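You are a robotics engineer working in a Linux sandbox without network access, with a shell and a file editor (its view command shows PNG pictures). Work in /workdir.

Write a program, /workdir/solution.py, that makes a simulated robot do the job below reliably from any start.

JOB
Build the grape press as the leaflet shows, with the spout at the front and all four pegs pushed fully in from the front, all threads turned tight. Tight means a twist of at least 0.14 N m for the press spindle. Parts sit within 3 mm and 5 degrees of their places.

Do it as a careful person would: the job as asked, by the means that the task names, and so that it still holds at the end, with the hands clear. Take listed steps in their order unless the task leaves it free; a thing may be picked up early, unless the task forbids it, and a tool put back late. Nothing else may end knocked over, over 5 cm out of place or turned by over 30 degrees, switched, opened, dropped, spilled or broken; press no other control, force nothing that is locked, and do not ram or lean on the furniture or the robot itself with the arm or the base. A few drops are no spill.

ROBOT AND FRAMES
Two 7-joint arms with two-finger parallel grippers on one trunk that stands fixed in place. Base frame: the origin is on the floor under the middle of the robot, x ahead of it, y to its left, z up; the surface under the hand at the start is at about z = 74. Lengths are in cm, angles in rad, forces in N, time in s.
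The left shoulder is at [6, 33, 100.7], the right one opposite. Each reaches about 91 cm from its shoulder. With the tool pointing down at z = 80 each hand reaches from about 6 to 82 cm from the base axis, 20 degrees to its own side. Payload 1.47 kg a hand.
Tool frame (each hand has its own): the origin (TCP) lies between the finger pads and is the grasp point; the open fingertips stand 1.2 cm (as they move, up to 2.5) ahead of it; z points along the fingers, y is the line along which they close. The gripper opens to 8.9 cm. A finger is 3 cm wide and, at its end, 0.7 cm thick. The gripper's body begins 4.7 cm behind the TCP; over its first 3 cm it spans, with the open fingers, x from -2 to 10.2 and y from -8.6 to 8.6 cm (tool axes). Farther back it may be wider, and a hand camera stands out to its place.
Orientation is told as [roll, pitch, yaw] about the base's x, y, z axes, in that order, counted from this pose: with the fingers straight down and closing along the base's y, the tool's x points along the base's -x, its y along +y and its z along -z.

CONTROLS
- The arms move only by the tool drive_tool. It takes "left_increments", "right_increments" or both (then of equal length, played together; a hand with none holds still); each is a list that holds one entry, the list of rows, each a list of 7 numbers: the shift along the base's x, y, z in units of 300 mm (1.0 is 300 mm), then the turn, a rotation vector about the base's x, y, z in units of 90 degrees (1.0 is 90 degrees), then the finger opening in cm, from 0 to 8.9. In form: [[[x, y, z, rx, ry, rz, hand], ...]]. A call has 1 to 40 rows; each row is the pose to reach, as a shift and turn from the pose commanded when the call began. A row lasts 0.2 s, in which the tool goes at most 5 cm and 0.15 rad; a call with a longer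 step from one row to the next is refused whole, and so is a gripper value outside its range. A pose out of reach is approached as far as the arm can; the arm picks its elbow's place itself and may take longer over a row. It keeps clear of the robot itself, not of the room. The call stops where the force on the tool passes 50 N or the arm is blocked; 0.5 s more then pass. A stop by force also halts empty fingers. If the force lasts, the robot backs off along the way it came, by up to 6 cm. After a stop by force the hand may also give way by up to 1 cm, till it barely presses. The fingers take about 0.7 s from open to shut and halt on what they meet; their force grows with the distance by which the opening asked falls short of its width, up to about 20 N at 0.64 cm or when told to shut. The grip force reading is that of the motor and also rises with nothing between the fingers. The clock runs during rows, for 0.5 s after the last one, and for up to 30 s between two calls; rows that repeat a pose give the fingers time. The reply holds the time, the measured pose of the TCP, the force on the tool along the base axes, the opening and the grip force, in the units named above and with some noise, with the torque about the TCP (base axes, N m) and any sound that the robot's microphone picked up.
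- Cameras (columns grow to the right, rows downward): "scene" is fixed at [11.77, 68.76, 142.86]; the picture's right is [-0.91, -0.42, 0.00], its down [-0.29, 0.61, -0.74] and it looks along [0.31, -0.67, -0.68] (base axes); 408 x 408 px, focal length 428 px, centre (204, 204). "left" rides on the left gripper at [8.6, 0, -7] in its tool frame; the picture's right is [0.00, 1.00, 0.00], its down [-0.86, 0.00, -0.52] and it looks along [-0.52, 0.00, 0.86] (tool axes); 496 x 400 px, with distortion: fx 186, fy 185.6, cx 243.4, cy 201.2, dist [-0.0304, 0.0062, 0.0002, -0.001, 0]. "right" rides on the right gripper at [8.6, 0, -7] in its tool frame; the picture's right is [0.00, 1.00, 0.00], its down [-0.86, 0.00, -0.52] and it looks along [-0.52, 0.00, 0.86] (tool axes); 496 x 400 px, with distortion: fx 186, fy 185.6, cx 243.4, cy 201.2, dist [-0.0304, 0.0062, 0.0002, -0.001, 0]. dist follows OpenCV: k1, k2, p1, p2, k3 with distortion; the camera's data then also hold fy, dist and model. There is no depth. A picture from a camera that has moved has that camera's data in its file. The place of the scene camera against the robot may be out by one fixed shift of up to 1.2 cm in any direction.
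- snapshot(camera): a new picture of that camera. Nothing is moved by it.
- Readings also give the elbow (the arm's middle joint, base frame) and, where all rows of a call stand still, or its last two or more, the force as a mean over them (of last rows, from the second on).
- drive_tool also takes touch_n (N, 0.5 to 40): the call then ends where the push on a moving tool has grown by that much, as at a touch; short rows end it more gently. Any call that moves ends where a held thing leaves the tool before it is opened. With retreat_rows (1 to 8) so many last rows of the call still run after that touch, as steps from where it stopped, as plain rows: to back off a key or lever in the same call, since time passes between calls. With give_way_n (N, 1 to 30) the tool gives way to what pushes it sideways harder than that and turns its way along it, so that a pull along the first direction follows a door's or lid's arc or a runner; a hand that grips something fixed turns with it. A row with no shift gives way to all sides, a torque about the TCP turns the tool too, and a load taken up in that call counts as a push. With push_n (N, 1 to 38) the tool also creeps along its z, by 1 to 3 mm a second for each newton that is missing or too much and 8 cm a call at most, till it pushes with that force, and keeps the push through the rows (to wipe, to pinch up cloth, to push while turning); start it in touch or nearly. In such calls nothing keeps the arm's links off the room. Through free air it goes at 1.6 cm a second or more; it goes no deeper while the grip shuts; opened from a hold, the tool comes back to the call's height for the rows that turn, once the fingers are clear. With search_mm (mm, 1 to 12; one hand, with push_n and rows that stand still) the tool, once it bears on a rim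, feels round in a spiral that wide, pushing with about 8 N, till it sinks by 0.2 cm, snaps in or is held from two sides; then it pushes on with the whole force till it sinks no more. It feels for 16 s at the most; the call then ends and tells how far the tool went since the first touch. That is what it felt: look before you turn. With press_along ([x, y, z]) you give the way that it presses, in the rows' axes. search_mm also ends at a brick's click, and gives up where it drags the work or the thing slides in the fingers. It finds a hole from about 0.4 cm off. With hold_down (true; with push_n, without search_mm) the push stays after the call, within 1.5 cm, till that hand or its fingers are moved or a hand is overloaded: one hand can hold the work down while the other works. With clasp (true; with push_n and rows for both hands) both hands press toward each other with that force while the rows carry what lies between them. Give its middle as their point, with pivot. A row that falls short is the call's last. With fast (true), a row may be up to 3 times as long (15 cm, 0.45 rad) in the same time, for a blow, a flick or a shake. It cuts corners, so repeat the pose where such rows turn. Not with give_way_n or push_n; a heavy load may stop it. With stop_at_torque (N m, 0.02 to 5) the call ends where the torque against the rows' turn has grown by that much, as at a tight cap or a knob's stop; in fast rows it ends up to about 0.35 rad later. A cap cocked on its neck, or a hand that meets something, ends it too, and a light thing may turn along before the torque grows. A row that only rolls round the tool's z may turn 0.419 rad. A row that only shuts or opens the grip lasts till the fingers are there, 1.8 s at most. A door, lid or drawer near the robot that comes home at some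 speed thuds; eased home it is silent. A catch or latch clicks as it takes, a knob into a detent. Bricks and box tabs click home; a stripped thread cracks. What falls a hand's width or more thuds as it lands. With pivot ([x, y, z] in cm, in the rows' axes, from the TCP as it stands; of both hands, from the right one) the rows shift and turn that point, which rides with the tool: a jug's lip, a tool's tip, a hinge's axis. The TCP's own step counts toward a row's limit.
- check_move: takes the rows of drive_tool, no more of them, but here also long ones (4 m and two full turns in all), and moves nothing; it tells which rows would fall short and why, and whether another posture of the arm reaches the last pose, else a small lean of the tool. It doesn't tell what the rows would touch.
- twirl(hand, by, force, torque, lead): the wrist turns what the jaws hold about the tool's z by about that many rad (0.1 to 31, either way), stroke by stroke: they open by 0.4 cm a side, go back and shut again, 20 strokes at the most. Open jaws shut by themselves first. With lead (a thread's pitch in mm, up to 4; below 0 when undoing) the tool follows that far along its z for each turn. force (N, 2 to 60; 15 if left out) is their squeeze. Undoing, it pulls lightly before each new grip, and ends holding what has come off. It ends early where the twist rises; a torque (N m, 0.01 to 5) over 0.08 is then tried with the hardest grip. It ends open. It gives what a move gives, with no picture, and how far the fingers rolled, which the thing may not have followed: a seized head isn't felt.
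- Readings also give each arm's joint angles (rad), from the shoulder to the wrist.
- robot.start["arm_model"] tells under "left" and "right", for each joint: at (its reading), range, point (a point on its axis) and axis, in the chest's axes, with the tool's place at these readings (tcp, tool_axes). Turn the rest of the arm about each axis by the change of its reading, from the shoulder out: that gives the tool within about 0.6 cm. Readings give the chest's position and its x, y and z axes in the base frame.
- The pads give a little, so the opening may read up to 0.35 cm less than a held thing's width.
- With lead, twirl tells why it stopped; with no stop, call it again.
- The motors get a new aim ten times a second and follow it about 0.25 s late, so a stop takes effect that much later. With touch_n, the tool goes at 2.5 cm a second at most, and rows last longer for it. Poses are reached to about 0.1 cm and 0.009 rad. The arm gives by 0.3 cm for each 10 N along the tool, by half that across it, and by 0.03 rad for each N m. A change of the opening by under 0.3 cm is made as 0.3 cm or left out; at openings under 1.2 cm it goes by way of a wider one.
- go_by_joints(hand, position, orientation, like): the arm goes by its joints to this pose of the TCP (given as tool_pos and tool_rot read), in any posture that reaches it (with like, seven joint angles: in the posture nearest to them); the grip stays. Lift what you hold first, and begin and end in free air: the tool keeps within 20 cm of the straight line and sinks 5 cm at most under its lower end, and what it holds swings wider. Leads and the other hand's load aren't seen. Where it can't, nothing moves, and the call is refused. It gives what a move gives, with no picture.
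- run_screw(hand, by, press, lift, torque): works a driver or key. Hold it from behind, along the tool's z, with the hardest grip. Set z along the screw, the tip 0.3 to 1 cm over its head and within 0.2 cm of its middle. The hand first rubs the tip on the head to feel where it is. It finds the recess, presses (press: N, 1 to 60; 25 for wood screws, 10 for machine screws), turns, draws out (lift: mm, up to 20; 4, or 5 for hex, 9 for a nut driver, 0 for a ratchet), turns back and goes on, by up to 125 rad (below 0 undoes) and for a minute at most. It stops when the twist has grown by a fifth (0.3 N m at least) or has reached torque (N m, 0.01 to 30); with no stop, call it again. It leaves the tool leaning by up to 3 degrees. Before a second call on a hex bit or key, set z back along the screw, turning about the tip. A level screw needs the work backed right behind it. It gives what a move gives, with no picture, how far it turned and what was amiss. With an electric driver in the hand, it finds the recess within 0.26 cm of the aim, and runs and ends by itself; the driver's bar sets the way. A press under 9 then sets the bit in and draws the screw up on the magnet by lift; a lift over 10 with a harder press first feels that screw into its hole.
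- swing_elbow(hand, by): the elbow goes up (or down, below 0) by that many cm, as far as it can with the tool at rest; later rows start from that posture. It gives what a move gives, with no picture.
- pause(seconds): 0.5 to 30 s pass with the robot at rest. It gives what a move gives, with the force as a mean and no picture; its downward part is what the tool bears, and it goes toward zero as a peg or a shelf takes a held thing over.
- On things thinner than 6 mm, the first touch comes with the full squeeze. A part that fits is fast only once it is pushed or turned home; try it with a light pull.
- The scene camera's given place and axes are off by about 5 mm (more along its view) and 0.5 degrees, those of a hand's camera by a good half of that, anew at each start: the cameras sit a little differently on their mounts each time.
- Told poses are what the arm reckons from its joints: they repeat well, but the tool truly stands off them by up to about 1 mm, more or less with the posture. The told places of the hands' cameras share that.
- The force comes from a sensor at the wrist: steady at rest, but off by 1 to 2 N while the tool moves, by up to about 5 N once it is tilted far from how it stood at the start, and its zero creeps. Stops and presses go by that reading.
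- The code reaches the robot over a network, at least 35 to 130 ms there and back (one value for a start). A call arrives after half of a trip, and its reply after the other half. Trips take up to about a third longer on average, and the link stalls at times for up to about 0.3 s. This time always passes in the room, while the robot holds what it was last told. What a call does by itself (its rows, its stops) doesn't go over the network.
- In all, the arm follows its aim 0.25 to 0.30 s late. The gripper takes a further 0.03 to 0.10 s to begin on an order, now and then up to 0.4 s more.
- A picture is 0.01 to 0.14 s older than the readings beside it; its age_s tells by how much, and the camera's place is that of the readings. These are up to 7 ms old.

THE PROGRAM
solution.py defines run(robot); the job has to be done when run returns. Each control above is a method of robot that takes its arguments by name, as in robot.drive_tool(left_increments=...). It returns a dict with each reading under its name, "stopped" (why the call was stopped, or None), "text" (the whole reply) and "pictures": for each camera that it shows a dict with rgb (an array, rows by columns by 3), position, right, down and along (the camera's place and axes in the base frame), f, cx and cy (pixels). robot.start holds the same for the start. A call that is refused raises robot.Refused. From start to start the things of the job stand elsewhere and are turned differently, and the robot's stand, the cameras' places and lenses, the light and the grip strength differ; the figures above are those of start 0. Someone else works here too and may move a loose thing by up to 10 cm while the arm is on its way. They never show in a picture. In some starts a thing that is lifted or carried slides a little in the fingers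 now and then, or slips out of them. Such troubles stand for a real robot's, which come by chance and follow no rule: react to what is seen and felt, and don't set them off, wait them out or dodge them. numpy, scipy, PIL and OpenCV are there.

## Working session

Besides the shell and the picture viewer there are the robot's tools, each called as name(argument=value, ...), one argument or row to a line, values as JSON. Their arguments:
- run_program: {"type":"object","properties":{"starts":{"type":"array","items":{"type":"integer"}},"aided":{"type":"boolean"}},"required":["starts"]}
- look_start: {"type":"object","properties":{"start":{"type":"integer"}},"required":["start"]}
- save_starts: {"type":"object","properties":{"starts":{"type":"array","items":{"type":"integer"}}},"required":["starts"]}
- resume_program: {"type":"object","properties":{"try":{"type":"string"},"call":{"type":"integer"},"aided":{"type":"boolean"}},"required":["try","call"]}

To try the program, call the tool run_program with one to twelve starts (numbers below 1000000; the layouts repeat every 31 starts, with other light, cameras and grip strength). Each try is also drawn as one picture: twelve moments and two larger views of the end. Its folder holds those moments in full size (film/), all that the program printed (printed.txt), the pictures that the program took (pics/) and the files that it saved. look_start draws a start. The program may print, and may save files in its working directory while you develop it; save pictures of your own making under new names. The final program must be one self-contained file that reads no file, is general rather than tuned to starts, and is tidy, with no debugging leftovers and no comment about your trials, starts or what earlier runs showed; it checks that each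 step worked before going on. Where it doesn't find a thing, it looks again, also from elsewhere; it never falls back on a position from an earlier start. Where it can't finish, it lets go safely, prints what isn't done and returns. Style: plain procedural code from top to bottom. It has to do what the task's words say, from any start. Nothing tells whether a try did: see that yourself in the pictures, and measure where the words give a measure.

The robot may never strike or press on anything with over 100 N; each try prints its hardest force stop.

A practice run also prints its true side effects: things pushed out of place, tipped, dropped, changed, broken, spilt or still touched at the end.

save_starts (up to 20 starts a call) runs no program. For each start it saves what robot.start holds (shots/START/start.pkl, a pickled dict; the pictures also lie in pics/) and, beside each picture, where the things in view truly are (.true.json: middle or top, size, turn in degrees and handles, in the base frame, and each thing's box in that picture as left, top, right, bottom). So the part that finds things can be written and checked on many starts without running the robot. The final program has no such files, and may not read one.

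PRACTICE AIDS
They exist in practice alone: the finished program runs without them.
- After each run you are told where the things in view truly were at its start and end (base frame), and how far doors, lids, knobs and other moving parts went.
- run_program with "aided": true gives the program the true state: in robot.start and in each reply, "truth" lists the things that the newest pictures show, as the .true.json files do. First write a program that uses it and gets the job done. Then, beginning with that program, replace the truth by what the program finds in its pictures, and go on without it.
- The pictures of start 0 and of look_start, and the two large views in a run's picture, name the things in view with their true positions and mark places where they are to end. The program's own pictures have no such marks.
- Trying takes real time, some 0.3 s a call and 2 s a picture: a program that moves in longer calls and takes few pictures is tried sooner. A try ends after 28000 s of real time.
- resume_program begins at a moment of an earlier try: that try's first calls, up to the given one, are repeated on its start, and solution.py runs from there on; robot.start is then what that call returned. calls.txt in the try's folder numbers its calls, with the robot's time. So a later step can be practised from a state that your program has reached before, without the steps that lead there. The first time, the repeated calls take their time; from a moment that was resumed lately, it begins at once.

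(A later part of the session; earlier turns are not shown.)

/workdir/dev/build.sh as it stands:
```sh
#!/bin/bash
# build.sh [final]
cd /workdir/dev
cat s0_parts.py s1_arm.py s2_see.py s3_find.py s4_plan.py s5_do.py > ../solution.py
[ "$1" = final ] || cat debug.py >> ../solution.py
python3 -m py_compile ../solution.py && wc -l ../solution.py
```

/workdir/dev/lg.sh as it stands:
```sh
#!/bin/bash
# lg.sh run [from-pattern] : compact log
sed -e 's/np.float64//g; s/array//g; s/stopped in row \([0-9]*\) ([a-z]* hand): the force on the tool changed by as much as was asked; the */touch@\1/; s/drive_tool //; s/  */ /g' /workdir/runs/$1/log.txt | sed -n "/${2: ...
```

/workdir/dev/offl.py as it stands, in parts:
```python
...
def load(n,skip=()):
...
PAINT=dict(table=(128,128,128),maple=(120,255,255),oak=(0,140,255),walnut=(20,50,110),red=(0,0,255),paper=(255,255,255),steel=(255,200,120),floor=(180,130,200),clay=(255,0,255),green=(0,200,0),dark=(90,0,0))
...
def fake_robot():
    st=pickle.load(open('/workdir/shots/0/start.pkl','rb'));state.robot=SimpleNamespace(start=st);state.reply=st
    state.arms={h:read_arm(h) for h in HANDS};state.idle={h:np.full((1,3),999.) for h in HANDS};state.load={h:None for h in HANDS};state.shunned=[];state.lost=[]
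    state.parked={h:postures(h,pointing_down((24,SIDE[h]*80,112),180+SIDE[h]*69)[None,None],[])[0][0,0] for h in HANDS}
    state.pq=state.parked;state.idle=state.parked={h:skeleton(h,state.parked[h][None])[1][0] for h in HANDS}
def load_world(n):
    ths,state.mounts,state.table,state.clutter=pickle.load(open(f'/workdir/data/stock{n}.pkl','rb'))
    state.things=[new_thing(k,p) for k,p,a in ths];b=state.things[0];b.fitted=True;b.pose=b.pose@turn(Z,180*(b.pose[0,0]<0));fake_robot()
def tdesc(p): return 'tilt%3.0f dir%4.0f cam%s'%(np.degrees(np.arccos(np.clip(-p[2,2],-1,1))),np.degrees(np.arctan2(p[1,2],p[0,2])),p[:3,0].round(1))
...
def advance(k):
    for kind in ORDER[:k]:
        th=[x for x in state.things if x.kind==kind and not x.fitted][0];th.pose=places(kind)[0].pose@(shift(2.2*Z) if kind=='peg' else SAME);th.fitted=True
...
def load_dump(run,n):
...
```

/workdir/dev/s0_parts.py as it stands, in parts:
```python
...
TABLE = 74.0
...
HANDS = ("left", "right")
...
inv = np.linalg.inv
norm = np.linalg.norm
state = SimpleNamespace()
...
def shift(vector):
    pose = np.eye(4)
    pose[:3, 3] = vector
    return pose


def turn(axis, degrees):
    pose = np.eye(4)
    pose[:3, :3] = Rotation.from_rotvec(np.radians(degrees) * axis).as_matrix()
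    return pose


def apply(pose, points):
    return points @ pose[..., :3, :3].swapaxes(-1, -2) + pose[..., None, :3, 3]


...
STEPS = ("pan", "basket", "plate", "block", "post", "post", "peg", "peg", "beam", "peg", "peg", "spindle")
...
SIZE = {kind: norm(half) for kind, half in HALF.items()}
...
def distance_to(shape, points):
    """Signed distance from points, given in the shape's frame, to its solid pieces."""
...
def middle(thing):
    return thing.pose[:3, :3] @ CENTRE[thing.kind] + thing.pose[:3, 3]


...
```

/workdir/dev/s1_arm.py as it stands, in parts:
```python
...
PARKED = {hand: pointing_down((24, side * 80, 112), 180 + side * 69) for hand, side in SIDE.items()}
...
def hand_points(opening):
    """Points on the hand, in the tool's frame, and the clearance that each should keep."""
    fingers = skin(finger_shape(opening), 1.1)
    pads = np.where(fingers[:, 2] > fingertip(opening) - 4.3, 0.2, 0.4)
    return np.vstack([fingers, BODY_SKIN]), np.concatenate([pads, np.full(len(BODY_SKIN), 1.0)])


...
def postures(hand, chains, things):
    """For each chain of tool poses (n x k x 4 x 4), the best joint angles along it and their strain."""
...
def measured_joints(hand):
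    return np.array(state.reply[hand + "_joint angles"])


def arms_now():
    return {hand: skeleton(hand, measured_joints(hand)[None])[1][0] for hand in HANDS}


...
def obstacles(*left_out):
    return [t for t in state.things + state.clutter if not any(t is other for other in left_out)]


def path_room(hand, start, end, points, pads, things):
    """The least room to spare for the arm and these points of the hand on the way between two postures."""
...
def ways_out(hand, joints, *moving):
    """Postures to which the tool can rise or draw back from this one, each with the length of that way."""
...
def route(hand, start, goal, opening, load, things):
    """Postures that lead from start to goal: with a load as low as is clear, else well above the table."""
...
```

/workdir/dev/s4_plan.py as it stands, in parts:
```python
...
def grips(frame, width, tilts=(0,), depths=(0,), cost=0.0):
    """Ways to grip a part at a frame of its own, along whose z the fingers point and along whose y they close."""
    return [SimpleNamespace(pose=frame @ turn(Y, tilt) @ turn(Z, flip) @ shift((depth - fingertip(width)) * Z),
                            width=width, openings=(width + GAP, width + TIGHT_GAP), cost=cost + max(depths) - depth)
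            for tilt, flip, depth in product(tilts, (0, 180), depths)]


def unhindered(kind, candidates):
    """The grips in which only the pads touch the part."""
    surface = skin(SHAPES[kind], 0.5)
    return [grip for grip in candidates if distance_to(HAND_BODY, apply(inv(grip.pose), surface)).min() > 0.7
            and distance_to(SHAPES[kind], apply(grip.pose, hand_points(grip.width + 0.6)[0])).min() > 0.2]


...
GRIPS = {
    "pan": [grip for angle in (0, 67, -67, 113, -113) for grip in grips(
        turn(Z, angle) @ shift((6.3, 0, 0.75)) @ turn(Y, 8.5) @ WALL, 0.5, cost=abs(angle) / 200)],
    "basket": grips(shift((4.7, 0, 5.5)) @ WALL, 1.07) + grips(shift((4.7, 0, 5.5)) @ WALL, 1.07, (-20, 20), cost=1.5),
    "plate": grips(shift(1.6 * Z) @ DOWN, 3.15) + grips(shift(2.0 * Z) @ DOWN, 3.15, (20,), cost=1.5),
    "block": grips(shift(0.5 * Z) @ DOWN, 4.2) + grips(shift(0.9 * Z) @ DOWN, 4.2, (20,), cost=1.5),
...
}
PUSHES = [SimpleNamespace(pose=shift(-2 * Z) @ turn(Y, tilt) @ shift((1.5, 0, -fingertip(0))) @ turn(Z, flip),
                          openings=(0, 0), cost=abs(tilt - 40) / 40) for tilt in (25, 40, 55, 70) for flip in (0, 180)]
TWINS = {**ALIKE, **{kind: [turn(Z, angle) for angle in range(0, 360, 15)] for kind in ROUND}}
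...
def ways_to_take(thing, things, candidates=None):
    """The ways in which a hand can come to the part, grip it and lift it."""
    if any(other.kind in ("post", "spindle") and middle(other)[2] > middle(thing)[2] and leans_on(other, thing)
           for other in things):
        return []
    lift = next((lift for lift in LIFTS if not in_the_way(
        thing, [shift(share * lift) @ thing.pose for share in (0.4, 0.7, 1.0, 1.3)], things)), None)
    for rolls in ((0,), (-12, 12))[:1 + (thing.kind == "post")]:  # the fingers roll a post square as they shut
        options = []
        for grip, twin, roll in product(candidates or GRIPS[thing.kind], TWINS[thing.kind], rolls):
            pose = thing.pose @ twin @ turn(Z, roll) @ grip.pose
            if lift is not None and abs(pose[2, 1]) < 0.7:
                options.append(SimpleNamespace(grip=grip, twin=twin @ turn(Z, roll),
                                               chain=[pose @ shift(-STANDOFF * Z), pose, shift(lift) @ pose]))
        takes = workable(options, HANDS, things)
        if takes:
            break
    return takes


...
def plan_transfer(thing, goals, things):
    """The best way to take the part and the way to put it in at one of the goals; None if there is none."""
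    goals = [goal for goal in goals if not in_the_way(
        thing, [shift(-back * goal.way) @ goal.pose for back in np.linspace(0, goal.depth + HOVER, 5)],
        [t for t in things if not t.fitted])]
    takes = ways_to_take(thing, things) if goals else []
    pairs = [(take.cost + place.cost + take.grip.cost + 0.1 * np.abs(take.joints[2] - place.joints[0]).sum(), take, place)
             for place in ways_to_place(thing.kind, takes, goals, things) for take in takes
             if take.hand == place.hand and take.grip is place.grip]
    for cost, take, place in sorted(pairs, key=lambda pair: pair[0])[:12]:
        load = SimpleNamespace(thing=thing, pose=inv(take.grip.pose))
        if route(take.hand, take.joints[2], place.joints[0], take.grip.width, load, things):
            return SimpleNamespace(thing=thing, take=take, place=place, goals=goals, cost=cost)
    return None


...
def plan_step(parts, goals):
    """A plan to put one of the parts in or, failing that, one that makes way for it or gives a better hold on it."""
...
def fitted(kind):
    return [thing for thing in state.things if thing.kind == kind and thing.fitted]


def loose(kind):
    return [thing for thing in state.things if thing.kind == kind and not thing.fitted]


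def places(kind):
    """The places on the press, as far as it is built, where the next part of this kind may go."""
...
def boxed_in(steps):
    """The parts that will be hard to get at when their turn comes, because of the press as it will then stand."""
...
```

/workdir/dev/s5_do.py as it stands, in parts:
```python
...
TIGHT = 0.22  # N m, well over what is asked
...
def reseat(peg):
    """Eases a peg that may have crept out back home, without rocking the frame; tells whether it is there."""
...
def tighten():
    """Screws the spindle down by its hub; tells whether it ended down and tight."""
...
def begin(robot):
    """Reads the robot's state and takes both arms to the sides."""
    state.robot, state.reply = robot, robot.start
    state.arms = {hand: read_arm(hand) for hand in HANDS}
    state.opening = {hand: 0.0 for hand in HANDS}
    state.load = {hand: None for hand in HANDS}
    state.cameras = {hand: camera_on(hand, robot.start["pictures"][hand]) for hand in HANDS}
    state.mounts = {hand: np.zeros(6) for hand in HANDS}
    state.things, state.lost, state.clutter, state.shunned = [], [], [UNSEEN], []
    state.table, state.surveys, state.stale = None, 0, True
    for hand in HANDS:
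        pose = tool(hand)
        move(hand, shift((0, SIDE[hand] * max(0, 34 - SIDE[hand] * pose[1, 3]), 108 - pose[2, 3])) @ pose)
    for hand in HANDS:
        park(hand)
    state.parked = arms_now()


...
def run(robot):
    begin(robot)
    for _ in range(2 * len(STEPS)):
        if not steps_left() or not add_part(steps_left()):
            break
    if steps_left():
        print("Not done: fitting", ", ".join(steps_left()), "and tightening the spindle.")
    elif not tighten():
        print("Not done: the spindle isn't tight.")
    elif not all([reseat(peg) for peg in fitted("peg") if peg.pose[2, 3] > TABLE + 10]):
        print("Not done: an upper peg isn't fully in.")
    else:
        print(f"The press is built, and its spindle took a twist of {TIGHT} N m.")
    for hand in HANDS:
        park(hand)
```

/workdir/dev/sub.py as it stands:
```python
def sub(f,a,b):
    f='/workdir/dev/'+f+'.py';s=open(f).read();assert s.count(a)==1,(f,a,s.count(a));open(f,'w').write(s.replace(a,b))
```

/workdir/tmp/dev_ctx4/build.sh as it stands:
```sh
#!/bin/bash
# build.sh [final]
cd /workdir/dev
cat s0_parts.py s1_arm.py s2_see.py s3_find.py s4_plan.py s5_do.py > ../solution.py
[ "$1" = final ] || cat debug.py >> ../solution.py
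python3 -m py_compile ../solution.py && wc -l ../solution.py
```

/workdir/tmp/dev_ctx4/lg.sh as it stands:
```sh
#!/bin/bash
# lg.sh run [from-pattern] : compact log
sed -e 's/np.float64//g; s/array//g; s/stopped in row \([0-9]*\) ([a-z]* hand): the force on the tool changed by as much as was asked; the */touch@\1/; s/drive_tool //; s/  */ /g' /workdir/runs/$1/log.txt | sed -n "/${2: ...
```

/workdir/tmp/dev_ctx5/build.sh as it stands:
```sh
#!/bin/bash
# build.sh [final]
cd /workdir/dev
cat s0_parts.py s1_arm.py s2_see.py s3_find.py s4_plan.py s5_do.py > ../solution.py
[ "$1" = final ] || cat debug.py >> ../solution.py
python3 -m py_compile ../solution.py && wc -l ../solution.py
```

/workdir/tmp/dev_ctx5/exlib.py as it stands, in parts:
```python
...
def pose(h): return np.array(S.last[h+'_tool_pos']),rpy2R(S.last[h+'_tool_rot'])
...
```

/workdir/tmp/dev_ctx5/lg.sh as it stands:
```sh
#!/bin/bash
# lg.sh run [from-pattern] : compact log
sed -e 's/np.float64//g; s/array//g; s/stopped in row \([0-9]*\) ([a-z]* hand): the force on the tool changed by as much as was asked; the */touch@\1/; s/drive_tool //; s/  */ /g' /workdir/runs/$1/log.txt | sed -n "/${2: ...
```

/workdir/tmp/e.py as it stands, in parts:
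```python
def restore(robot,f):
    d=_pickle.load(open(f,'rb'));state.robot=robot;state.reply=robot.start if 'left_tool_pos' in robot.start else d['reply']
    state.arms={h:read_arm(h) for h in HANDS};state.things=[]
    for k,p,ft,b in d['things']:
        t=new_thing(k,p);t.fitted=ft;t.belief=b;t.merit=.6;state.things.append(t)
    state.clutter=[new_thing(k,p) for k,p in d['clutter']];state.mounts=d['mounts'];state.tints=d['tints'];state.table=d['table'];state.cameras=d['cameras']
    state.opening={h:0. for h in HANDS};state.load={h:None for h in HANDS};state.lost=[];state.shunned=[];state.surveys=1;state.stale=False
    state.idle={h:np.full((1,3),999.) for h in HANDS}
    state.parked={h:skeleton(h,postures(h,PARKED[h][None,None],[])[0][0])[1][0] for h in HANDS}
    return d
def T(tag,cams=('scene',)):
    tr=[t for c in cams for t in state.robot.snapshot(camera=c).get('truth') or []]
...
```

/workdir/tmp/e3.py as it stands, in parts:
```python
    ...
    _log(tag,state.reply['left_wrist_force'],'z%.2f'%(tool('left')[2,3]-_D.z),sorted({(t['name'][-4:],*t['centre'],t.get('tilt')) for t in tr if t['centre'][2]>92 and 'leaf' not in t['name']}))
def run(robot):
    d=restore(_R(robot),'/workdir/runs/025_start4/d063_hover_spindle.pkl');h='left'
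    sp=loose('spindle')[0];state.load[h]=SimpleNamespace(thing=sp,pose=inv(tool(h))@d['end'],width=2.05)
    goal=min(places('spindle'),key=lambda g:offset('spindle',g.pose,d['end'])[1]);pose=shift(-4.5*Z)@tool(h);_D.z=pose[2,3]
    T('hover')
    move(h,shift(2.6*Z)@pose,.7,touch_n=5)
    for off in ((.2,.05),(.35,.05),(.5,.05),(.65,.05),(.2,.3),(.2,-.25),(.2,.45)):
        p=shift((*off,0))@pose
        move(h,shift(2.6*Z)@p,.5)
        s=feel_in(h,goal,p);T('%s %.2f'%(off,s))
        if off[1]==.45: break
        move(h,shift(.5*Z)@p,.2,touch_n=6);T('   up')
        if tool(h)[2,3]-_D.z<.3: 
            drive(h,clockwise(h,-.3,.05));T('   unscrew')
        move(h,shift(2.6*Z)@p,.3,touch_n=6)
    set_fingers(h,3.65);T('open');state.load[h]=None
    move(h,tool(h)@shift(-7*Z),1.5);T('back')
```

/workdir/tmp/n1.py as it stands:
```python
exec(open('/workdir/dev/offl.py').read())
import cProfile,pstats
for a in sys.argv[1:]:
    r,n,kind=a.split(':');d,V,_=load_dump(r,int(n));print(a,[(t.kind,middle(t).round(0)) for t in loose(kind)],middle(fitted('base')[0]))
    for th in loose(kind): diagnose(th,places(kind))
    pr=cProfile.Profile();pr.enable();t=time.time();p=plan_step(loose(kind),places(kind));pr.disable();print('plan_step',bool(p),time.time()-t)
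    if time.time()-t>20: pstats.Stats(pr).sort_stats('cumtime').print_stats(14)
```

```bash
cd /workdir; dev/lg.sh 028_start4 . 260
```

```text
 861 c2 hover [-0.1, -0.1, -0.3] z4.50 [(' peg', 49.5, -7.4, 94.1, 90), (' peg', 49.5, 13.6, 94.1, 90), ('beam', 50.1, 3.1, 94.3, 0), ('ndle', 49.9, 3.0, 103.7, 1)]
 868 c5 feel -0.08 [0.6, -0.1, 0.0]
 868 c7 (0.2, 0.05) -0.08 [0.6, -0.1, 0.0] z-0.08 [(' peg', 49.3, -7.4, 94.1, 90), (' peg', 49.4, 13.6, 94.1, 90), ('beam', 50.0, 3.1, 94.3, 0), ('ndle', 50.0, 3.1, 99.1, 0)]
 870 c10 up [0.0, -0.5, -0.4] z0.17 [(' peg', 49.1, -7.4, 94.1, 90), (' peg', 49.4, 13.5, 94.1, 90), ('beam', 50.0, 3.0, 94.3, 0), ('ndle', 50.0, 3.0, 99.4, 1)]
 872 c13 unscrew [0.4, -2.2, 1.6] z0.18 [(' peg', 49.1, -7.3, 94.2, 90), (' peg', 49.3, 13.7, 94.2, 90), ('beam', 49.9, 3.2, 94.3, 0), ('ndle', 49.8, 3.5, 99.4, 1)]
 880 c16 feel -0.03 [-0.4, -0.8, -3.0]
 880 c18 (0.35, 0.05) -0.03 [-0.4, -0.8, -3.0] z-0.03 [(' peg', 49.3, -7.5, 94.1, 90), (' peg', 49.5, 13.6, 94.1, 90), ('beam', 50.1, 3.0, 94.3, 0), ('beam', 50.1, 3.1, 94.3, 0), ('ndle', 50.1, 3.1, 99.2, 0)]
 881 c21 up [0.1, -0.4, -0.6] z0.64 [(' peg', 49.3, -7.5, 94.1, 90), (' peg', 49.5, 13.5, 94.1, 90), ('beam', 50.1, 3.0, 94.3, 0), ('ndle', 50.2, 3.0, 99.8, 0)]
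 888 c24 feel 0.01 [-0.9, -0.3, -0.2]
 888 c26 (0.5, 0.05) 0.01 [-0.9, -0.3, -0.2] z0.01 [(' peg', 49.3, -7.6, 94.2, 90), (' peg', 49.6, 13.5, 94.1, 90), ('beam', 50.2, 2.9, 94.3, 0), ('ndle', 50.2, 2.9, 99.2, 0)]
 890 c29 up [0.3, -0.4, -0.5] z0.53 [(' peg', 49.2, -7.6, 94.1, 90), (' peg', 49.4, 13.4, 94.1, 90), ('beam', 50.1, 2.9, 94.3, 0), ('ndle', 50.4, 3.2, 99.7, 0)]
 897 c32 feel 0.00 [-0.8, -0.2, 0.1]
 897 c34 (0.65, 0.05) 0.00 [-0.8, -0.2, 0.1] z0.00 [(' peg', 49.4, -7.6, 94.2, 89), (' peg', 49.6, 13.4, 94.2, 89), ('beam', 50.3, 2.9, 94.3, 1), ('ndle', 50.4, 2.9, 99.2, 1)]
 898 c37 up [0.1, -0.2, -0.5] z0.54 [(' peg', 49.1, -7.5, 94.1, 90), (' peg', 49.2, 13.5, 94.1, 90), ('beam', 50.1, 3.0, 94.3, 0), ('ndle', 50.5, 3.0, 99.7, 0)]
 905 c40 feel 0.12 [0.0, -0.4, -0.2]
 905 c42 (0.2, 0.3) 0.12 [0.0, -0.4, -0.2] z0.12 [(' peg', 48.8, -7.4, 94.2, 90), (' peg', 48.9, -7.7, 94.2, 91), (' peg', 48.9, 13.6, 94.1, 90), (' peg', 49.0, 13.3, 94.2, 90), ('beam', 50.0, 2.8, 94.3, 0), ('beam', 50.0, 3.1, 94.3, 0), ('ndle', 50.0, 3.2, 99
 907 c45 up [0.1, -0.3, -0.6] z0.47 [(' peg', 48.9, -7.5, 94.1, 90), (' peg', 48.9, 13.5, 94.1, 90), ('beam', 50.0, 3.1, 94.3, 0), ('ndle', 50.0, 3.4, 99.6, 1)]
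 914 c48 feel 0.01 [-0.2, 1.0, 0.4]
 914 c50 (0.2, -0.25) 0.01 [-0.2, 1.0, 0.4] z0.01 [(' peg', 48.8, -7.7, 94.2, 90), (' peg', 48.9, 13.2, 94.2, 90), ('beam', 49.9, 2.8, 94.3, 0), ('ndle', 49.9, 2.8, 99.2, 0)]
 915 c53 up [0.1, -0.4, -0.5] z0.57 [(' peg', 48.7, -7.5, 94.2, 92), (' peg', 48.9, 13.5, 94.1, 90), ('beam', 50.0, 2.9, 94.3, 0), ('ndle', 49.9, 2.5, 99.7, 1), ('ndle', 49.9, 2.6, 99.7, 1)]
 922 c56 feel 0.11 [0.5, -1.8, 0.9]
 922 c58 (0.2, 0.45) 0.11 [0.5, -1.8, 0.9] z0.11 [(' peg', 48.7, -7.2, 94.2, 92), (' peg', 48.8, 13.8, 94.2, 92), ('beam', 49.9, 3.3, 94.4, 0), ('ndle', 49.9, 3.3, 99.2, 0)]
 924 c61 open [0.0, -0.4, -0.2] z0.05 [(' peg', 48.7, -7.4, 94.2, 92), (' peg', 48.8, 13.6, 94.2, 92), ('beam', 49.9, 3.1, 94.3, 0), ('ndle', 49.9, 3.1, 99.1, 0)]
 926 c64 back [0.1, -0.5, -0.2] z0.06 [(' peg', 48.7, -7.4, 94.2, 92), (' peg', 48.8, 13.6, 94.2, 92), ('beam', 49.9, 3.1, 94.3, 0), ('ndle', 49.9, 3.1, 99.1, 0)]
```

```bash
cd /workdir; dev/lg.sh 025_start3 . 250 | grep -v "INHAND\|feel\|sits" | head -60; python3 - <<'E'
import json
t=json.load(open('/workdir/shots/3/pics/000_scene.true.json'))
for x in (t if isinstance(t,list) else t.get('things',t)):
    if 'post' in x['name']: print(x)
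E
```

```text
 114 c93 STOCK#1 20 175s missing [] base[55. 8.]0.60 beam[54. 46.]0.62 post holder[65. 37.]0.82 peg holder[37. 37.]0.83 pan[ 49. -13.]0.81 basket[ 69. -16.]0.53 leaflet[87. 18.]0.67 plate[ 37. -29.]0.65 post[58. 24.]0.60 post[73. 15.]0.56 spindle[40.
 114 c93 BOXED ['post']
 114 c93 PLAN pan 1s ('pan', ([ 49., -13., 75.]), 'right', (1.9), 'tilt9 dir105 cam[1. 0.3 0. ]', 'tilt8 dir113 cam[ 0.9 0.4 -0. ]', '')
 150 c99 fit#2 pan m0.69 moved [-0.04 -0.06 0. ] [ 0. 0. -0.3] err[ 0.04 -0.04 0. ] t0
 157 c104 pick pan True w 0.55
 165 c110 insert True off [ 0.02 0.02 -0.04] F [-0.2, 0.1, 0.2] w 0.55
 172 c117 fit#6 pan m0.62 moved [ 0. -0.21 0.04] [0. 0. 0.1] err[ 0.11 -0.03 0.04] t0
 172 c117 PLAN basket 1s ('basket', ([ 69., -16., 78.]), 'right', (0.1), 'tilt0 dir-143 cam[ 1. 0.1 -0. ]', 'tilt0 dir-132 cam[ 0.9 0.5 -0. ]', '')
 182 c123 fit#7 basket m0.50 moved [-0.07 -0.04 0. ] [-0. 0. 0.] err[-0.06 -0.04 0.05] t0
 189 c128 pick basket True w 1.11
 197 c134 insert True off [-0.05 0.05 0.09] F [0.3, 0.6, -1.8] w 1.11
 205 c141 fit#11 basket m0.45 moved [ 0.01 -0.06 0.04] [-0.5 0.1 -0. ] err[-0.08 -0.14 0.09] t0
 205 c141 PLAN plate 1s ('plate', ([ 37., -29., 76.]), 'left', (0.6), 'tilt0 dir144 cam[ 0.6 -0.8 -0. ]', 'tilt0 dir-132 cam[ 1. -0.3 -0. ]', '')
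 224 c153 fit#12 plate m0.60 moved [-0.06 -0.05 0. ] [0. 0. 0.] err[-0.11 -0.05 0. ] t0
 231 c158 pick plate True w 3.18
 241 c165 insert True off [-0.05 -0.01 -0.02] F [-0.4, 0.4, 0.1] w 3.18
 248 c172 fit#16 plate m0.70 moved [-0.09 -0.03 -0.08] [ 0.3 -0.1 0. ] err[-0.07 -0.1 -0.08] t0
 248 c172 PLAN block 0s ('block', ([ 68., -37., 75.]), 'right', (0.4), 'tilt0 dir-3 cam[-0.1 1. -0. ]', 'tilt0 dir-132 cam[-0.7 0.7 -0. ]', '')
 266 c182 fit#17 block m0.52 moved [ 0.03 -0.08 0. ] [-0. -0. 0.] err[ 0.1 -0.09 -0.03] t0
 272 c187 pick block True w 4.25
 280 c193 insert True off [-0.02 -0.06 0.08] F [-0.1, -0.4, 0.6] w 4.25
 288 c200 fit#21 block m0.55 moved [ 0.03 -0.02 -0.03] [-0.4 -1. -0. ] err[ 0.06 -0.02 -0.06] t0
 288 c200 PLAN post 2s ('post', ([73., 15., 76.]), 'left', (2.1), 'tilt15 dir-93 cam[-0. -1. 0.3]', 'tilt75 dir-0 cam[-0.3 0. -1. ]', '')
 303 c210 fit#22 post m0.72 moved [-0.05 -0.03 -0. ] [-0. -0. -0.] err[-0.05 -0.01 -0. ] t90
 310 c215 pick post True w 3.59
 327 c225 insert True off [ 0.01 -0.04 0.01] F [0.0, 0.4, 0.3] w 3.59
 336 c233 fit#26 post m0.59 moved [ 0.04 0.08 -0.12] [ 0. -0.7 0.8] 
 336 c233 PLAN post 1s None
 429 c305 STOCK#28 19 9s missing [] beam[54. 46.]0.62 post holder[64. 37.]0.82 peg holder[37. 37.]0.83 leaflet[87. 18.]0.67 post[58. 24.]0.60 spindle[40. 8.]0.57 peg[36. 39.]0.53 peg[34. 43.]0.51 peg[37. 34.]0.50 peg[38. 30.]0.48
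 429 c305 BOXED ['post']
 429 c305 PLAN post 1s None
 542 c385 STOCK#30 20 10s missing [] beam[54. 46.]0.62 post holder[64. 37.]0.82 peg holder[37. 37.]0.83 leaflet[87. 18.]0.67 post[58. 24.]0.60 spindle[40. 8.]0.57 peg[36. 39.]0.53 peg[34. 43.]0.51 peg[37. 34.]0.50 peg[38. 30.]0.48
 542 c385 BOXED ['post']
 542 c385 PLAN post 1s None
 655 c466 STOCK#32 20 10s missing [] beam[54. 46.]0.62 post holder[64. 37.]0.82 peg holder[37. 37.]0.83 leaflet[87. 18.]0.67 post[58. 24.]0.60 spindle[40. 8.]0.57 peg[36. 39.]0.53 peg[34. 43.]0.51 peg[37. 34.]0.50 peg[38. 30.]0.48
 655 c466 BOXED ['post']
 655 c466 PLAN post 1s None
 764 c541 STOCK#34 19 9s missing [] beam[54. 46.]0.62 post holder[64. 37.]0.82 peg holder[37. 37.]0.83 leaflet[87. 18.]0.67 post[58. 24.]0.60 spindle[40. 8.]0.57 peg[36. 39.]0.53 peg[34. 43.]0.51 peg[37. 34.]0.50 peg[38. 30.]0.48
 764 c541 BOXED ['post']
 764 c541 PLAN post 1s None
 881 c622 STOCK#36 20 10s missing [] beam[54. 46.]0.62 post holder[65. 37.]0.82 peg holder[37. 37.]0.83 leaflet[87. 18.]0.67 post[58. 24.]0.60 spindle[40. 8.]0.57 peg[36. 39.]0.53 peg[34. 43.]0.51 peg[37. 34.]0.50 peg[38. 30.]0.48
 881 c622 BOXED ['post']
 896 c625 END real 1018
{'name': 'press post', 'centre': [72.8, 15.0, 75.6], 'size': [3.6, 3.2, 19.4], 'yaw': -3.0, 'tilt': 90, 'foot_top_z': [74.0, 77.2], 'box': [123, 198, 155, 235]}
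{'name': 'press post', 'centre': [57.6, 23.7, 75.6], 'size': [3.6, 3.2, 19.4], 'yaw': -104.0, 'tilt': 90, 'foot_top_z': [74.0, 77.2], 'box': [146, 226, 200, 254]}
{'name': 'post holder', 'centre': [64.5, 37.0, 75.9], 'size': [23.0, 8.0, 3.8], 'yaw': -90.0, 'tilt': 0, 'foot_top_z': [74.0, 77.8], 'box': [108, 232, 162, 295]}
```

look_start(
  start=3,
)

```text
t: 0.0
left_tool_pos: [43.88, 26.78, 101.86]
left_tool_rot: [0.0, 0.0, 0.0]
left_wrist_force: [0.0, 0.0, 0.0]
left_torque: [0.0, 0.0, 0.0]
left_grip_width: 8.88
left_grip_force: 0.1
left_joint angles: [0.981, -0.429, -0.693, 2.204, -0.281, 1.285, -2.728]
left_elbow: [4.12, 41.92, 128.99]
right_tool_pos: [38.08, -9.14, 111.03]
right_tool_rot: [0.0, 0.0, 0.0]
right_wrist_force: [0.0, 0.0, 0.0]
right_torque: [0.0, 0.0, 0.0]
right_grip_width: 8.88
right_grip_force: 0.0
right_joint angles: [0.82, -0.26, -0.154, 1.895, -0.038, 1.503, -2.466]
right_elbow: [4.89, -35.39, 130.39]
chest position: [0.01, -0.0, 100.7]
chest axes: [[1.0, 0.0, 0.0], [0.0, 1.0, 0.0], [0.0, 0.0, 1.0]]
pictures: runs/029_start3/pics/000_scene.png, runs/029_start3/pics/000_right.png, runs/029_start3/pics/000_left.png
```

```bash
cd /workdir; cat > tmp/top.py <<'E'
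exec(open('/workdir/dev/offl.py').read())
def topview(things,c,half=22,s=18,extra=()):
    xs=np.arange(c[0]+half,c[0]-half,-1/s);ys=np.arange(c[1]+half,c[1]-half,-1/s);im=np.full((len(xs),len(ys),3),235,np.uint8)
    G=np.stack(np.meshgrid(xs,ys,indexing='ij'),-1)
    for z in np.arange(74.3,98,.6):
        P=np.concatenate([G,np.full(G.shape[:2]+(1,),z)],-1).reshape(-1,3)
        for t in things:
            n=np.flatnonzero(norm(P-middle(t),axis=1)<SIZE[t.kind]+.5)
            if len(n): im.reshape(-1,3)[n[distance_to(t.shape,apply(inv(t.pose),P[n]))<0]]=np.array(PAINT[[p.colour for p in t.shape if p.colour][0]])*min(1,.45+(z-74)/14)
    for p in extra: cv2.circle(im,(int((c[1]+half-p[1])*s),int((c[0]+half-p[0])*s)),2,(255,0,0),-1)
    return im
if __name__=='__main__' and len(sys.argv)>1:
    r,n,x,y=sys.argv[1].split(':');d,V,_=load_dump(r,int(n));cv2.imwrite('/workdir/tmp/a.png',topview(state.things+state.clutter,(float(x),float(y))))
E
python3 tmp/top.py 025_start3:1:58:22
```

```text
(no output)
```

View /workdir/tmp/a.png

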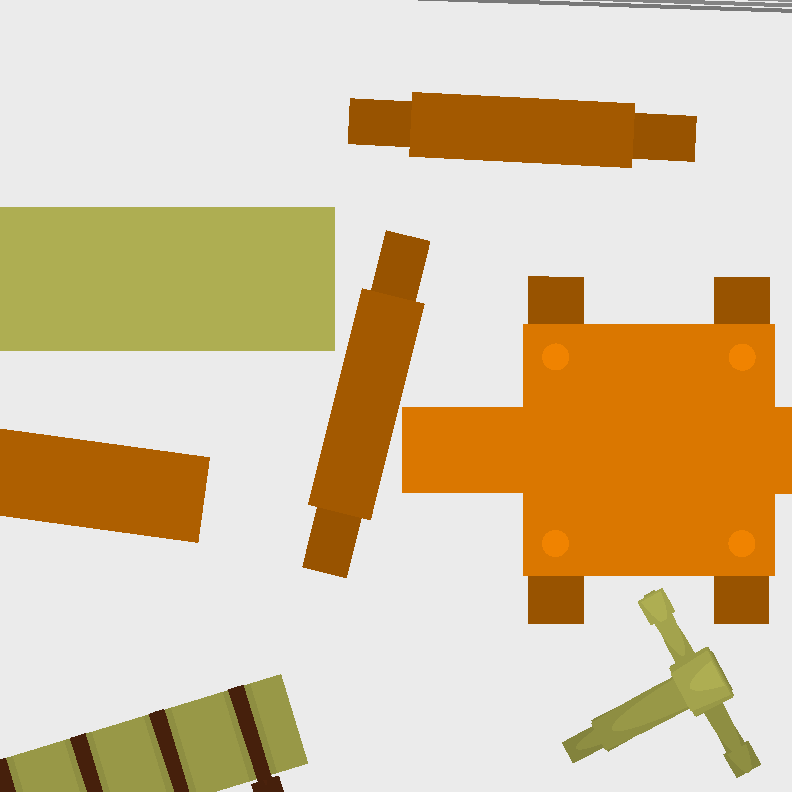

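View /workdir/runs/029_start3/pics/000_left.png

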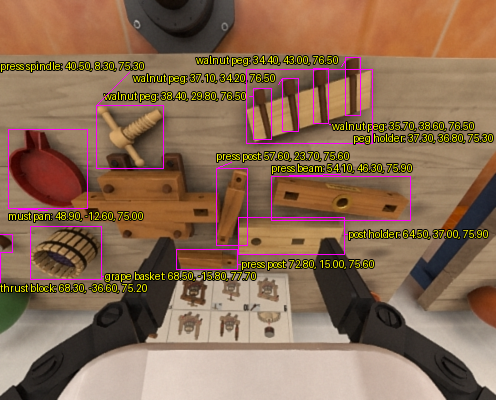

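```bash
cd /workdir/dev; python3 - <<'E'
exec(open('/workdir/dev/sub.py').read())
sub('s4_plan','''PUSHES = [''','''TENON_GRIPS = unhindered("post", [grip for spin, width in ((0, 2.55), (90, 1.5)) for grip in grips(
    shift(8.3 * Z) @ turn(Z, spin), width, range(45, 136, 15), (1.0, 0.6), 1.0)])
PUSHES = [''')
sub('s4_plan','''    for rolls in ((0,), (-12, 12))[:1 + (thing.kind == "post")]:  # the fingers roll a post square as they shut
        options = []
        for grip, twin, roll in product(candidates or GRIPS[thing.kind], TWINS[thing.kind], rolls):
''','''    choices = [(candidates or GRIPS[thing.kind], (0,))]
    if thing.kind == "post":  # the fingers roll a post square as they shut; its tenons are the last resort
        choices += [(GRIPS["post"], (-12, 12)), (TENON_GRIPS, (0,))]
    for chosen, rolls in choices:
        options = []
        for grip, twin, roll in product(chosen, TWINS[thing.kind], rolls):
''')
sub('s5_do','''def run(robot):''','''def reseat_upper_pegs():
    """Work on the spindle shakes the frame, and with it these pegs; tells whether both are home again."""
    return all([reseat(peg) for peg in fitted("peg") if peg.pose[2, 3] > TABLE + 10])


def run(robot):''')
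sub('s5_do','''    elif not tighten():
        print("Not done: the spindle isn't tight.")
    elif not all([reseat(peg) for peg in fitted("peg") if peg.pose[2, 3] > TABLE + 10]):
        print("Not done: an upper peg isn't fully in.")
    else:
        print(f"The press is built, and its spindle took a twist of {TIGHT} N m.")
''','''    else:
        reseat_upper_pegs()
        if not tighten():
            print("Not done: the spindle isn't tight.")
        elif not reseat_upper_pegs():
            print("Not done: an upper peg isn't fully in.")
        else:
            print(f"The press is built, and its spindle took a twist of {TIGHT} N m.")
''')
E
cd ..; timeout 500 python3 tmp/n1.py 025_start3:27:post; cat dev/t5.py; cat dev/par.sh
```

```text
025_start3:27:post [('post', array([58., 24., 76.]))] [55.01  7.98 77.5 ]
    options 284 clear 0 best [(-0.48, 'base', 'tilt 45 dir -14 cam[ 0.7 -0.2  0.7]'), (-0.56, 'base', 'tilt 45 dir -14 cam[ 0.7 -0.2  0.7]'), (-0.59, 'base', 'tilt 30 dir -14 cam[ 0.8 -0.2  0.5]'), (-0.62, 'base', 'tilt 45 dir -14 cam[ 0.7 -0.2  0.7]')]
    workable 0
    options 568 clear 0 best [(-0.4, 'base', 'tilt 46 dir  -2 cam[ 0.7 -0.3  0.7]'), (-0.53, 'base', 'tilt 32 dir   6 cam[ 0.8 -0.3  0.5]'), (-0.53, 'base', 'tilt 32 dir   6 cam[-0.8  0.3 -0.5]'), (-0.59, 'table', 'tilt 46 dir  -2 cam[ 0.7 -0.3  0.7]')]
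    workable 0
    options 36 clear 23 best [(0.96, 'table', 'tilt  0 dir-136 cam[ 1.  -0.2 -0. ]'), (0.96, 'table', 'tilt  0 dir-136 cam[-1.   0.2  0. ]'), (0.58, 'table', 'tilt 15 dir -14 cam[ 0.9 -0.2  0.3]'), (0.58, 'table', 'tilt 15 dir -14 cam[-0.9  0.2 -0.3]')]
    ik {'left': 10, 'right': 6}
    workable 17
    options 32 clear 20 best [(2.0, 'clutter/table', 'tilt 90 dir  -0 cam[-0. -0. -1.]'), (2.0, 'clutter/table', 'tilt 90 dir 180 cam[-0. -0. -1.]'), (2.0, 'clutter/table', 'tilt 90 dir  -0 cam[-0. -0. -1.]'), (2.0, 'clutter/table', 'tilt 90 dir 180 cam[-0. -0. -1.]')]
    ik {'right': 10, 'left': 10}
    workable 20
  plan True
plan_step True 0.6900358200073242
exec(open('/workdir/dev/offl.py').read())
for n in map(int,sys.argv[1:]):
    load_world(n);print('L',n,middle(state.things[0]))
    t=time.time()
    for b in boxed_in(STEPS):
        p=plan_aside(b);print('   BOXED',b.kind,middle(b),p and (p.take.hand,p.place.goal.pose[:2,3],p.cost),'%.0fs'%(time.time()-t))
        if p: b.pose=p.place.goal.pose@p.place.twin
    for kind in ("pan","basket","plate","block","post","post","peg","peg","beam","peg","peg","spindle"):
        for tries in range(4):
            t=time.time();goals=places(kind);p=plan_step([x for x in state.things if x.kind==kind and not x.fitted],goals)
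            if not p: print('  ',kind,'NO PLAN');th=[x for x in state.things if x.kind==kind and not x.fitted][0];th.pose=goals[0].pose;th.fitted=True;break
            done=any(p.place.goal is g for g in goals)
            if not done or p.cost>3 or kind=='spindle': print('  ',kind,'' if done else 'ASIDE %s to %s'%(p.thing.kind,p.place.goal.pose[:2,3]),p.take.hand[0],'%.1f=%.1f+%.1f+%.1f'%(p.cost,p.take.cost,p.place.cost,p.take.grip.cost),tdesc(p.take.chain[1]),'->',tdesc(p.place.chain[1]),'%.0fs'%(time.time()-t), '' if route(p.take.hand,state.pq[p.take.hand],p.take.joints[0],p.take.opening,None,state.things) else 'NO ROUTE',flush=True)
            p.thing.pose=p.place.goal.pose@p.place.twin@(shift(2.2*Z) if done and kind=='peg' else SAME)
            if done: p.thing.fitted=True;break
#!/bin/bash
# par.sh script args... : splits args over two processes
export OMP_NUM_THREADS=1 OPENBLAS_NUM_THREADS=1
s=$1; shift; a=("$@"); h=$(( (${#a[@]}+1)/2 ))
python3 $s "${a[@]:0:$h}" > /workdir/tmp/o1.txt 2>&1 &
python3 $s "${a[@]:$h}" > /workdir/tmp/o2.txt 2>&1; wait; cat /workdir/tmp/o1.txt /workdir/tmp/o2.txt
```

```bash
cd /workdir; cat > tmp/n2.py <<'E'
exec(open('/workdir/dev/offl.py').read())
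load_world(18);print(middle(state.things[0]),[middle(t) for t in loose('spindle')],[t.kind for t in boxed_in(STEPS)])
advance(11);sp=loose('spindle')[0];p=plan_step([sp],places('spindle'));tk=p.take
print(tk.hand,tdesc(tk.chain[1]),tk.joints[0],tk.cost,tk.opening,p.place.goal.snug)
pts,pads=hand_points(tk.opening)
W=ways_out(tk.hand,tk.joints[0],pts,pads,obstacles())
print([(l,round(float(path_room(tk.hand,s[-1],s[-1],pts,pads,obstacles())),2)) for l,s in W])
print(route(tk.hand,state.pq[tk.hand],tk.joints[0],tk.opening,None,obstacles()))
E
python3 tmp/n2.py
```

```text
[44.99 -2.06 77.5 ] [array([52.94,  9.54, 75.23])] []
right tilt 12 dir-146 cam[ 0.2  1.  -0.1] [ 0.73  1.04  0.    0.78  0.02  1.52 -0.63] 1.4537521717771555 3.65 True
[(0, 1.34), (4, 0.94), (8, 1.29)]
None
```

```bash
cd /workdir/dev; python3 - <<'E'
exec(open('/workdir/dev/sub.py').read())
sub('s4_plan','''    for cost, take, place in sorted(pairs, key=lambda pair: pair[0])[:12]:
        load = SimpleNamespace(thing=thing, pose=inv(take.grip.pose))
        if route(take.hand, take.joints[2], place.joints[0], take.grip.width, load, things):
            return SimpleNamespace(thing=thing, take=take, place=place, goals=goals, cost=cost)
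    return None
''','''    for _ in range(16):
        if not pairs:
            break
        cost, take, place = min(pairs, key=lambda pair: pair[0])
        load = SimpleNamespace(thing=thing, pose=inv(take.grip.pose))
        if not route(take.hand, state.rest[take.hand], take.joints[0], take.opening, None, things + [thing]):
            pairs = [pair for pair in pairs if pair[1] is not take]
        elif not route(take.hand, take.joints[2], place.joints[0], take.grip.width, load, things):
            pairs = [pair for pair in pairs if pair[1] is not take or pair[2] is not place]
        else:
            return SimpleNamespace(thing=thing, take=take, place=place, goals=goals, cost=cost)
    return None
''')
sub('s5_do','''    state.parked = arms_now()
''','''    state.parked, state.rest = arms_now(), {hand: measured_joints(hand) for hand in HANDS}
''')
s=open('offl.py').read().replace("state.pq=state.parked;","state.rest=state.pq=state.parked;");open('offl.py','w').write(s)
for f in('../tmp/e.py',):
    s=open(f).read().replace("    return d\n","    state.rest={h:postures(h,PARKED[h][None,None],[])[0][0,0] for h in HANDS}\n    return d\n");open(f,'w').write(s)
E
cd ..; time dev/par.sh dev/t5.py 0 1 4 6 7 9 12 16 18 21 25 30
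```

```text
L 0 [ 49.98 -12.    77.5 ]
   post ASIDE spindle to [66. 42.] l 0.1=0.0+0.0+0.0 tilt  0 dir  35 cam[ 0. -1. -0.] -> tilt  0 dir   2 cam[ 0. -1.  0.] 9s 
   post  r 3.2=0.3+1.2+0.9 tilt 30 dir  89 cam[-0.  -0.9 -0.5] -> tilt 60 dir  -0 cam[ 0.5 -0.   0.9] 2s 
   spindle  l 1.8=0.3+0.3+1.0 tilt 60 dir  18 cam[0.5 0.2 0.9] -> tilt 60 dir -44 cam[ 0.4 -0.3  0.9] 1s 
L 1 [44.99 -2.03 77.5 ]
   BOXED spindle [49.64  7.38 78.85] ('right', array([ 57., -54.]), np.float64(0.4301174222490427)) 2s
   spindle  r 0.2=0.0+0.0+0.0 tilt  0 dir  81 cam[ 1.  -0.2  0. ] -> tilt  0 dir -44 cam[ 0.5  0.9 -0. ] 2s 
L 4 [49.98  2.99 77.5 ]
   spindle  l 5.5=1.8+1.3+1.5 tilt 10 dir-127 cam[-1.  -0.   0.1] -> tilt 90 dir   8 cam[0. 0. 1.] 1s 
L 6 [49.99  2.93 77.5 ]
   pan ASIDE post to [ 57. -51.] r 1.4=0.1+0.2+0.7 tilt 18 dir 152 cam[ 0.9  0.4 -0.2] -> tilt 15 dir -20 cam[ 0.9 -0.3  0.3] 4s 
   spindle  r 3.3=0.6+0.7+1.5 tilt  9 dir-149 cam[ 0.8  0.5 -0.1] -> tilt 75 dir -30 cam[ 0.2 -0.1  1. ] 1s 
L 7 [50.04 -7.01 77.5 ]
   BOXED spindle [67.92 -1.   75.23] ('left', array([57.02, 44.22]), np.float64(1.994667271174823)) 3s
   spindle  l 2.9=0.2+0.7+1.5 tilt  8 dir-128 cam[ 0.6  0.8 -0.1] -> tilt 75 dir -30 cam[ 0.2 -0.1  1. ] 2s 
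L 9 [49.98 -6.98 77.5 ]
   spindle  l 3.0=0.2+0.7+1.5 tilt  8 dir  88 cam[-0.  -1.  -0.1] -> tilt 75 dir -30 cam[ 0.2 -0.1  1. ] 1s 
L 12 [55.03 -2.01 77.5 ]
   BOXED spindle [58.92  8.07 78.85] ('right', array([ 51., -57.]), np.float64(0.33151033675822994)) 2s
   spindle  r 0.3=0.0+0.0+0.0 tilt  0 dir 100 cam[1.  0.2 0. ] -> tilt  0 dir-142 cam[ 0.5  0.9 -0. ] 1s 
L 16 [44.92 -6.93 77.5 ]
   post  l 4.1=1.5+1.1+0.9 tilt 35 dir-100 cam[ 1.  -0.  -0.1] -> tilt 75 dir   0 cam[-0.3 -0.  -1. ] 1s 
   spindle  r 2.6=0.1+0.7+1.5 tilt  9 dir 149 cam[ 1.  -0.3 -0.1] -> tilt 75 dir -38 cam[ 0.2 -0.2  1. ] 3s 
L 18 [44.99 -2.06 77.5 ]
   post  l 3.0=0.9+0.5+0.9 tilt 30 dir  86 cam[ 0.1 -0.9 -0.5] -> tilt 60 dir  -0 cam[ 0.5 -0.   0.9] 1s 
   spindle  l 4.4=1.8+0.4+1.5 tilt 24 dir-104 cam[-0.2 -0.9  0.4] -> tilt 60 dir-120 cam[ 0.3  0.4 -0.9] 1s 
L 21 [ 45.01 -12.    77.5 ]
   BOXED spindle [39.97 -0.12 78.85] ('left', array([54., 42.]), np.float64(0.1264881614518562)) 3s
   spindle  l 0.4=0.0+0.1+0.0 tilt  0 dir -63 cam[ 0.9  0.5 -0. ] -> tilt  0 dir  33 cam[ 0.9 -0.5  0. ] 1s 
L 25 [50.03 -7.05 77.5 ]
   post  l 3.2=0.2+1.7+0.9 tilt 15 dir-113 cam[-0.4 -0.9  0.3] -> tilt 75 dir  -0 cam[-0.3  0.  -1. ] 1s 
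   spindle  r 3.8=1.4+0.7+1.5 tilt 12 dir-100 cam[-0.6  0.8 -0.1] -> tilt 75 dir 128 cam[-0.2  0.2  1. ] 1s 
L 30 [44.97 -2.02 77.5 ]
   spindle  r 5.2=2.7+0.7+1.5 tilt 11 dir-115 cam[-0.1  1.  -0.2] -> tilt 75 dir 136 cam[-0.2  0.2  1. ] 1s 
real	3m48.596s
user	7m0.115s
sys	0m2.307s
```

```bash
cd /workdir/dev; ./build.sh; cp -r /workdir/dev /workdir/tmp/dev_ctx7a
```

```text
1775 ../solution.py
```

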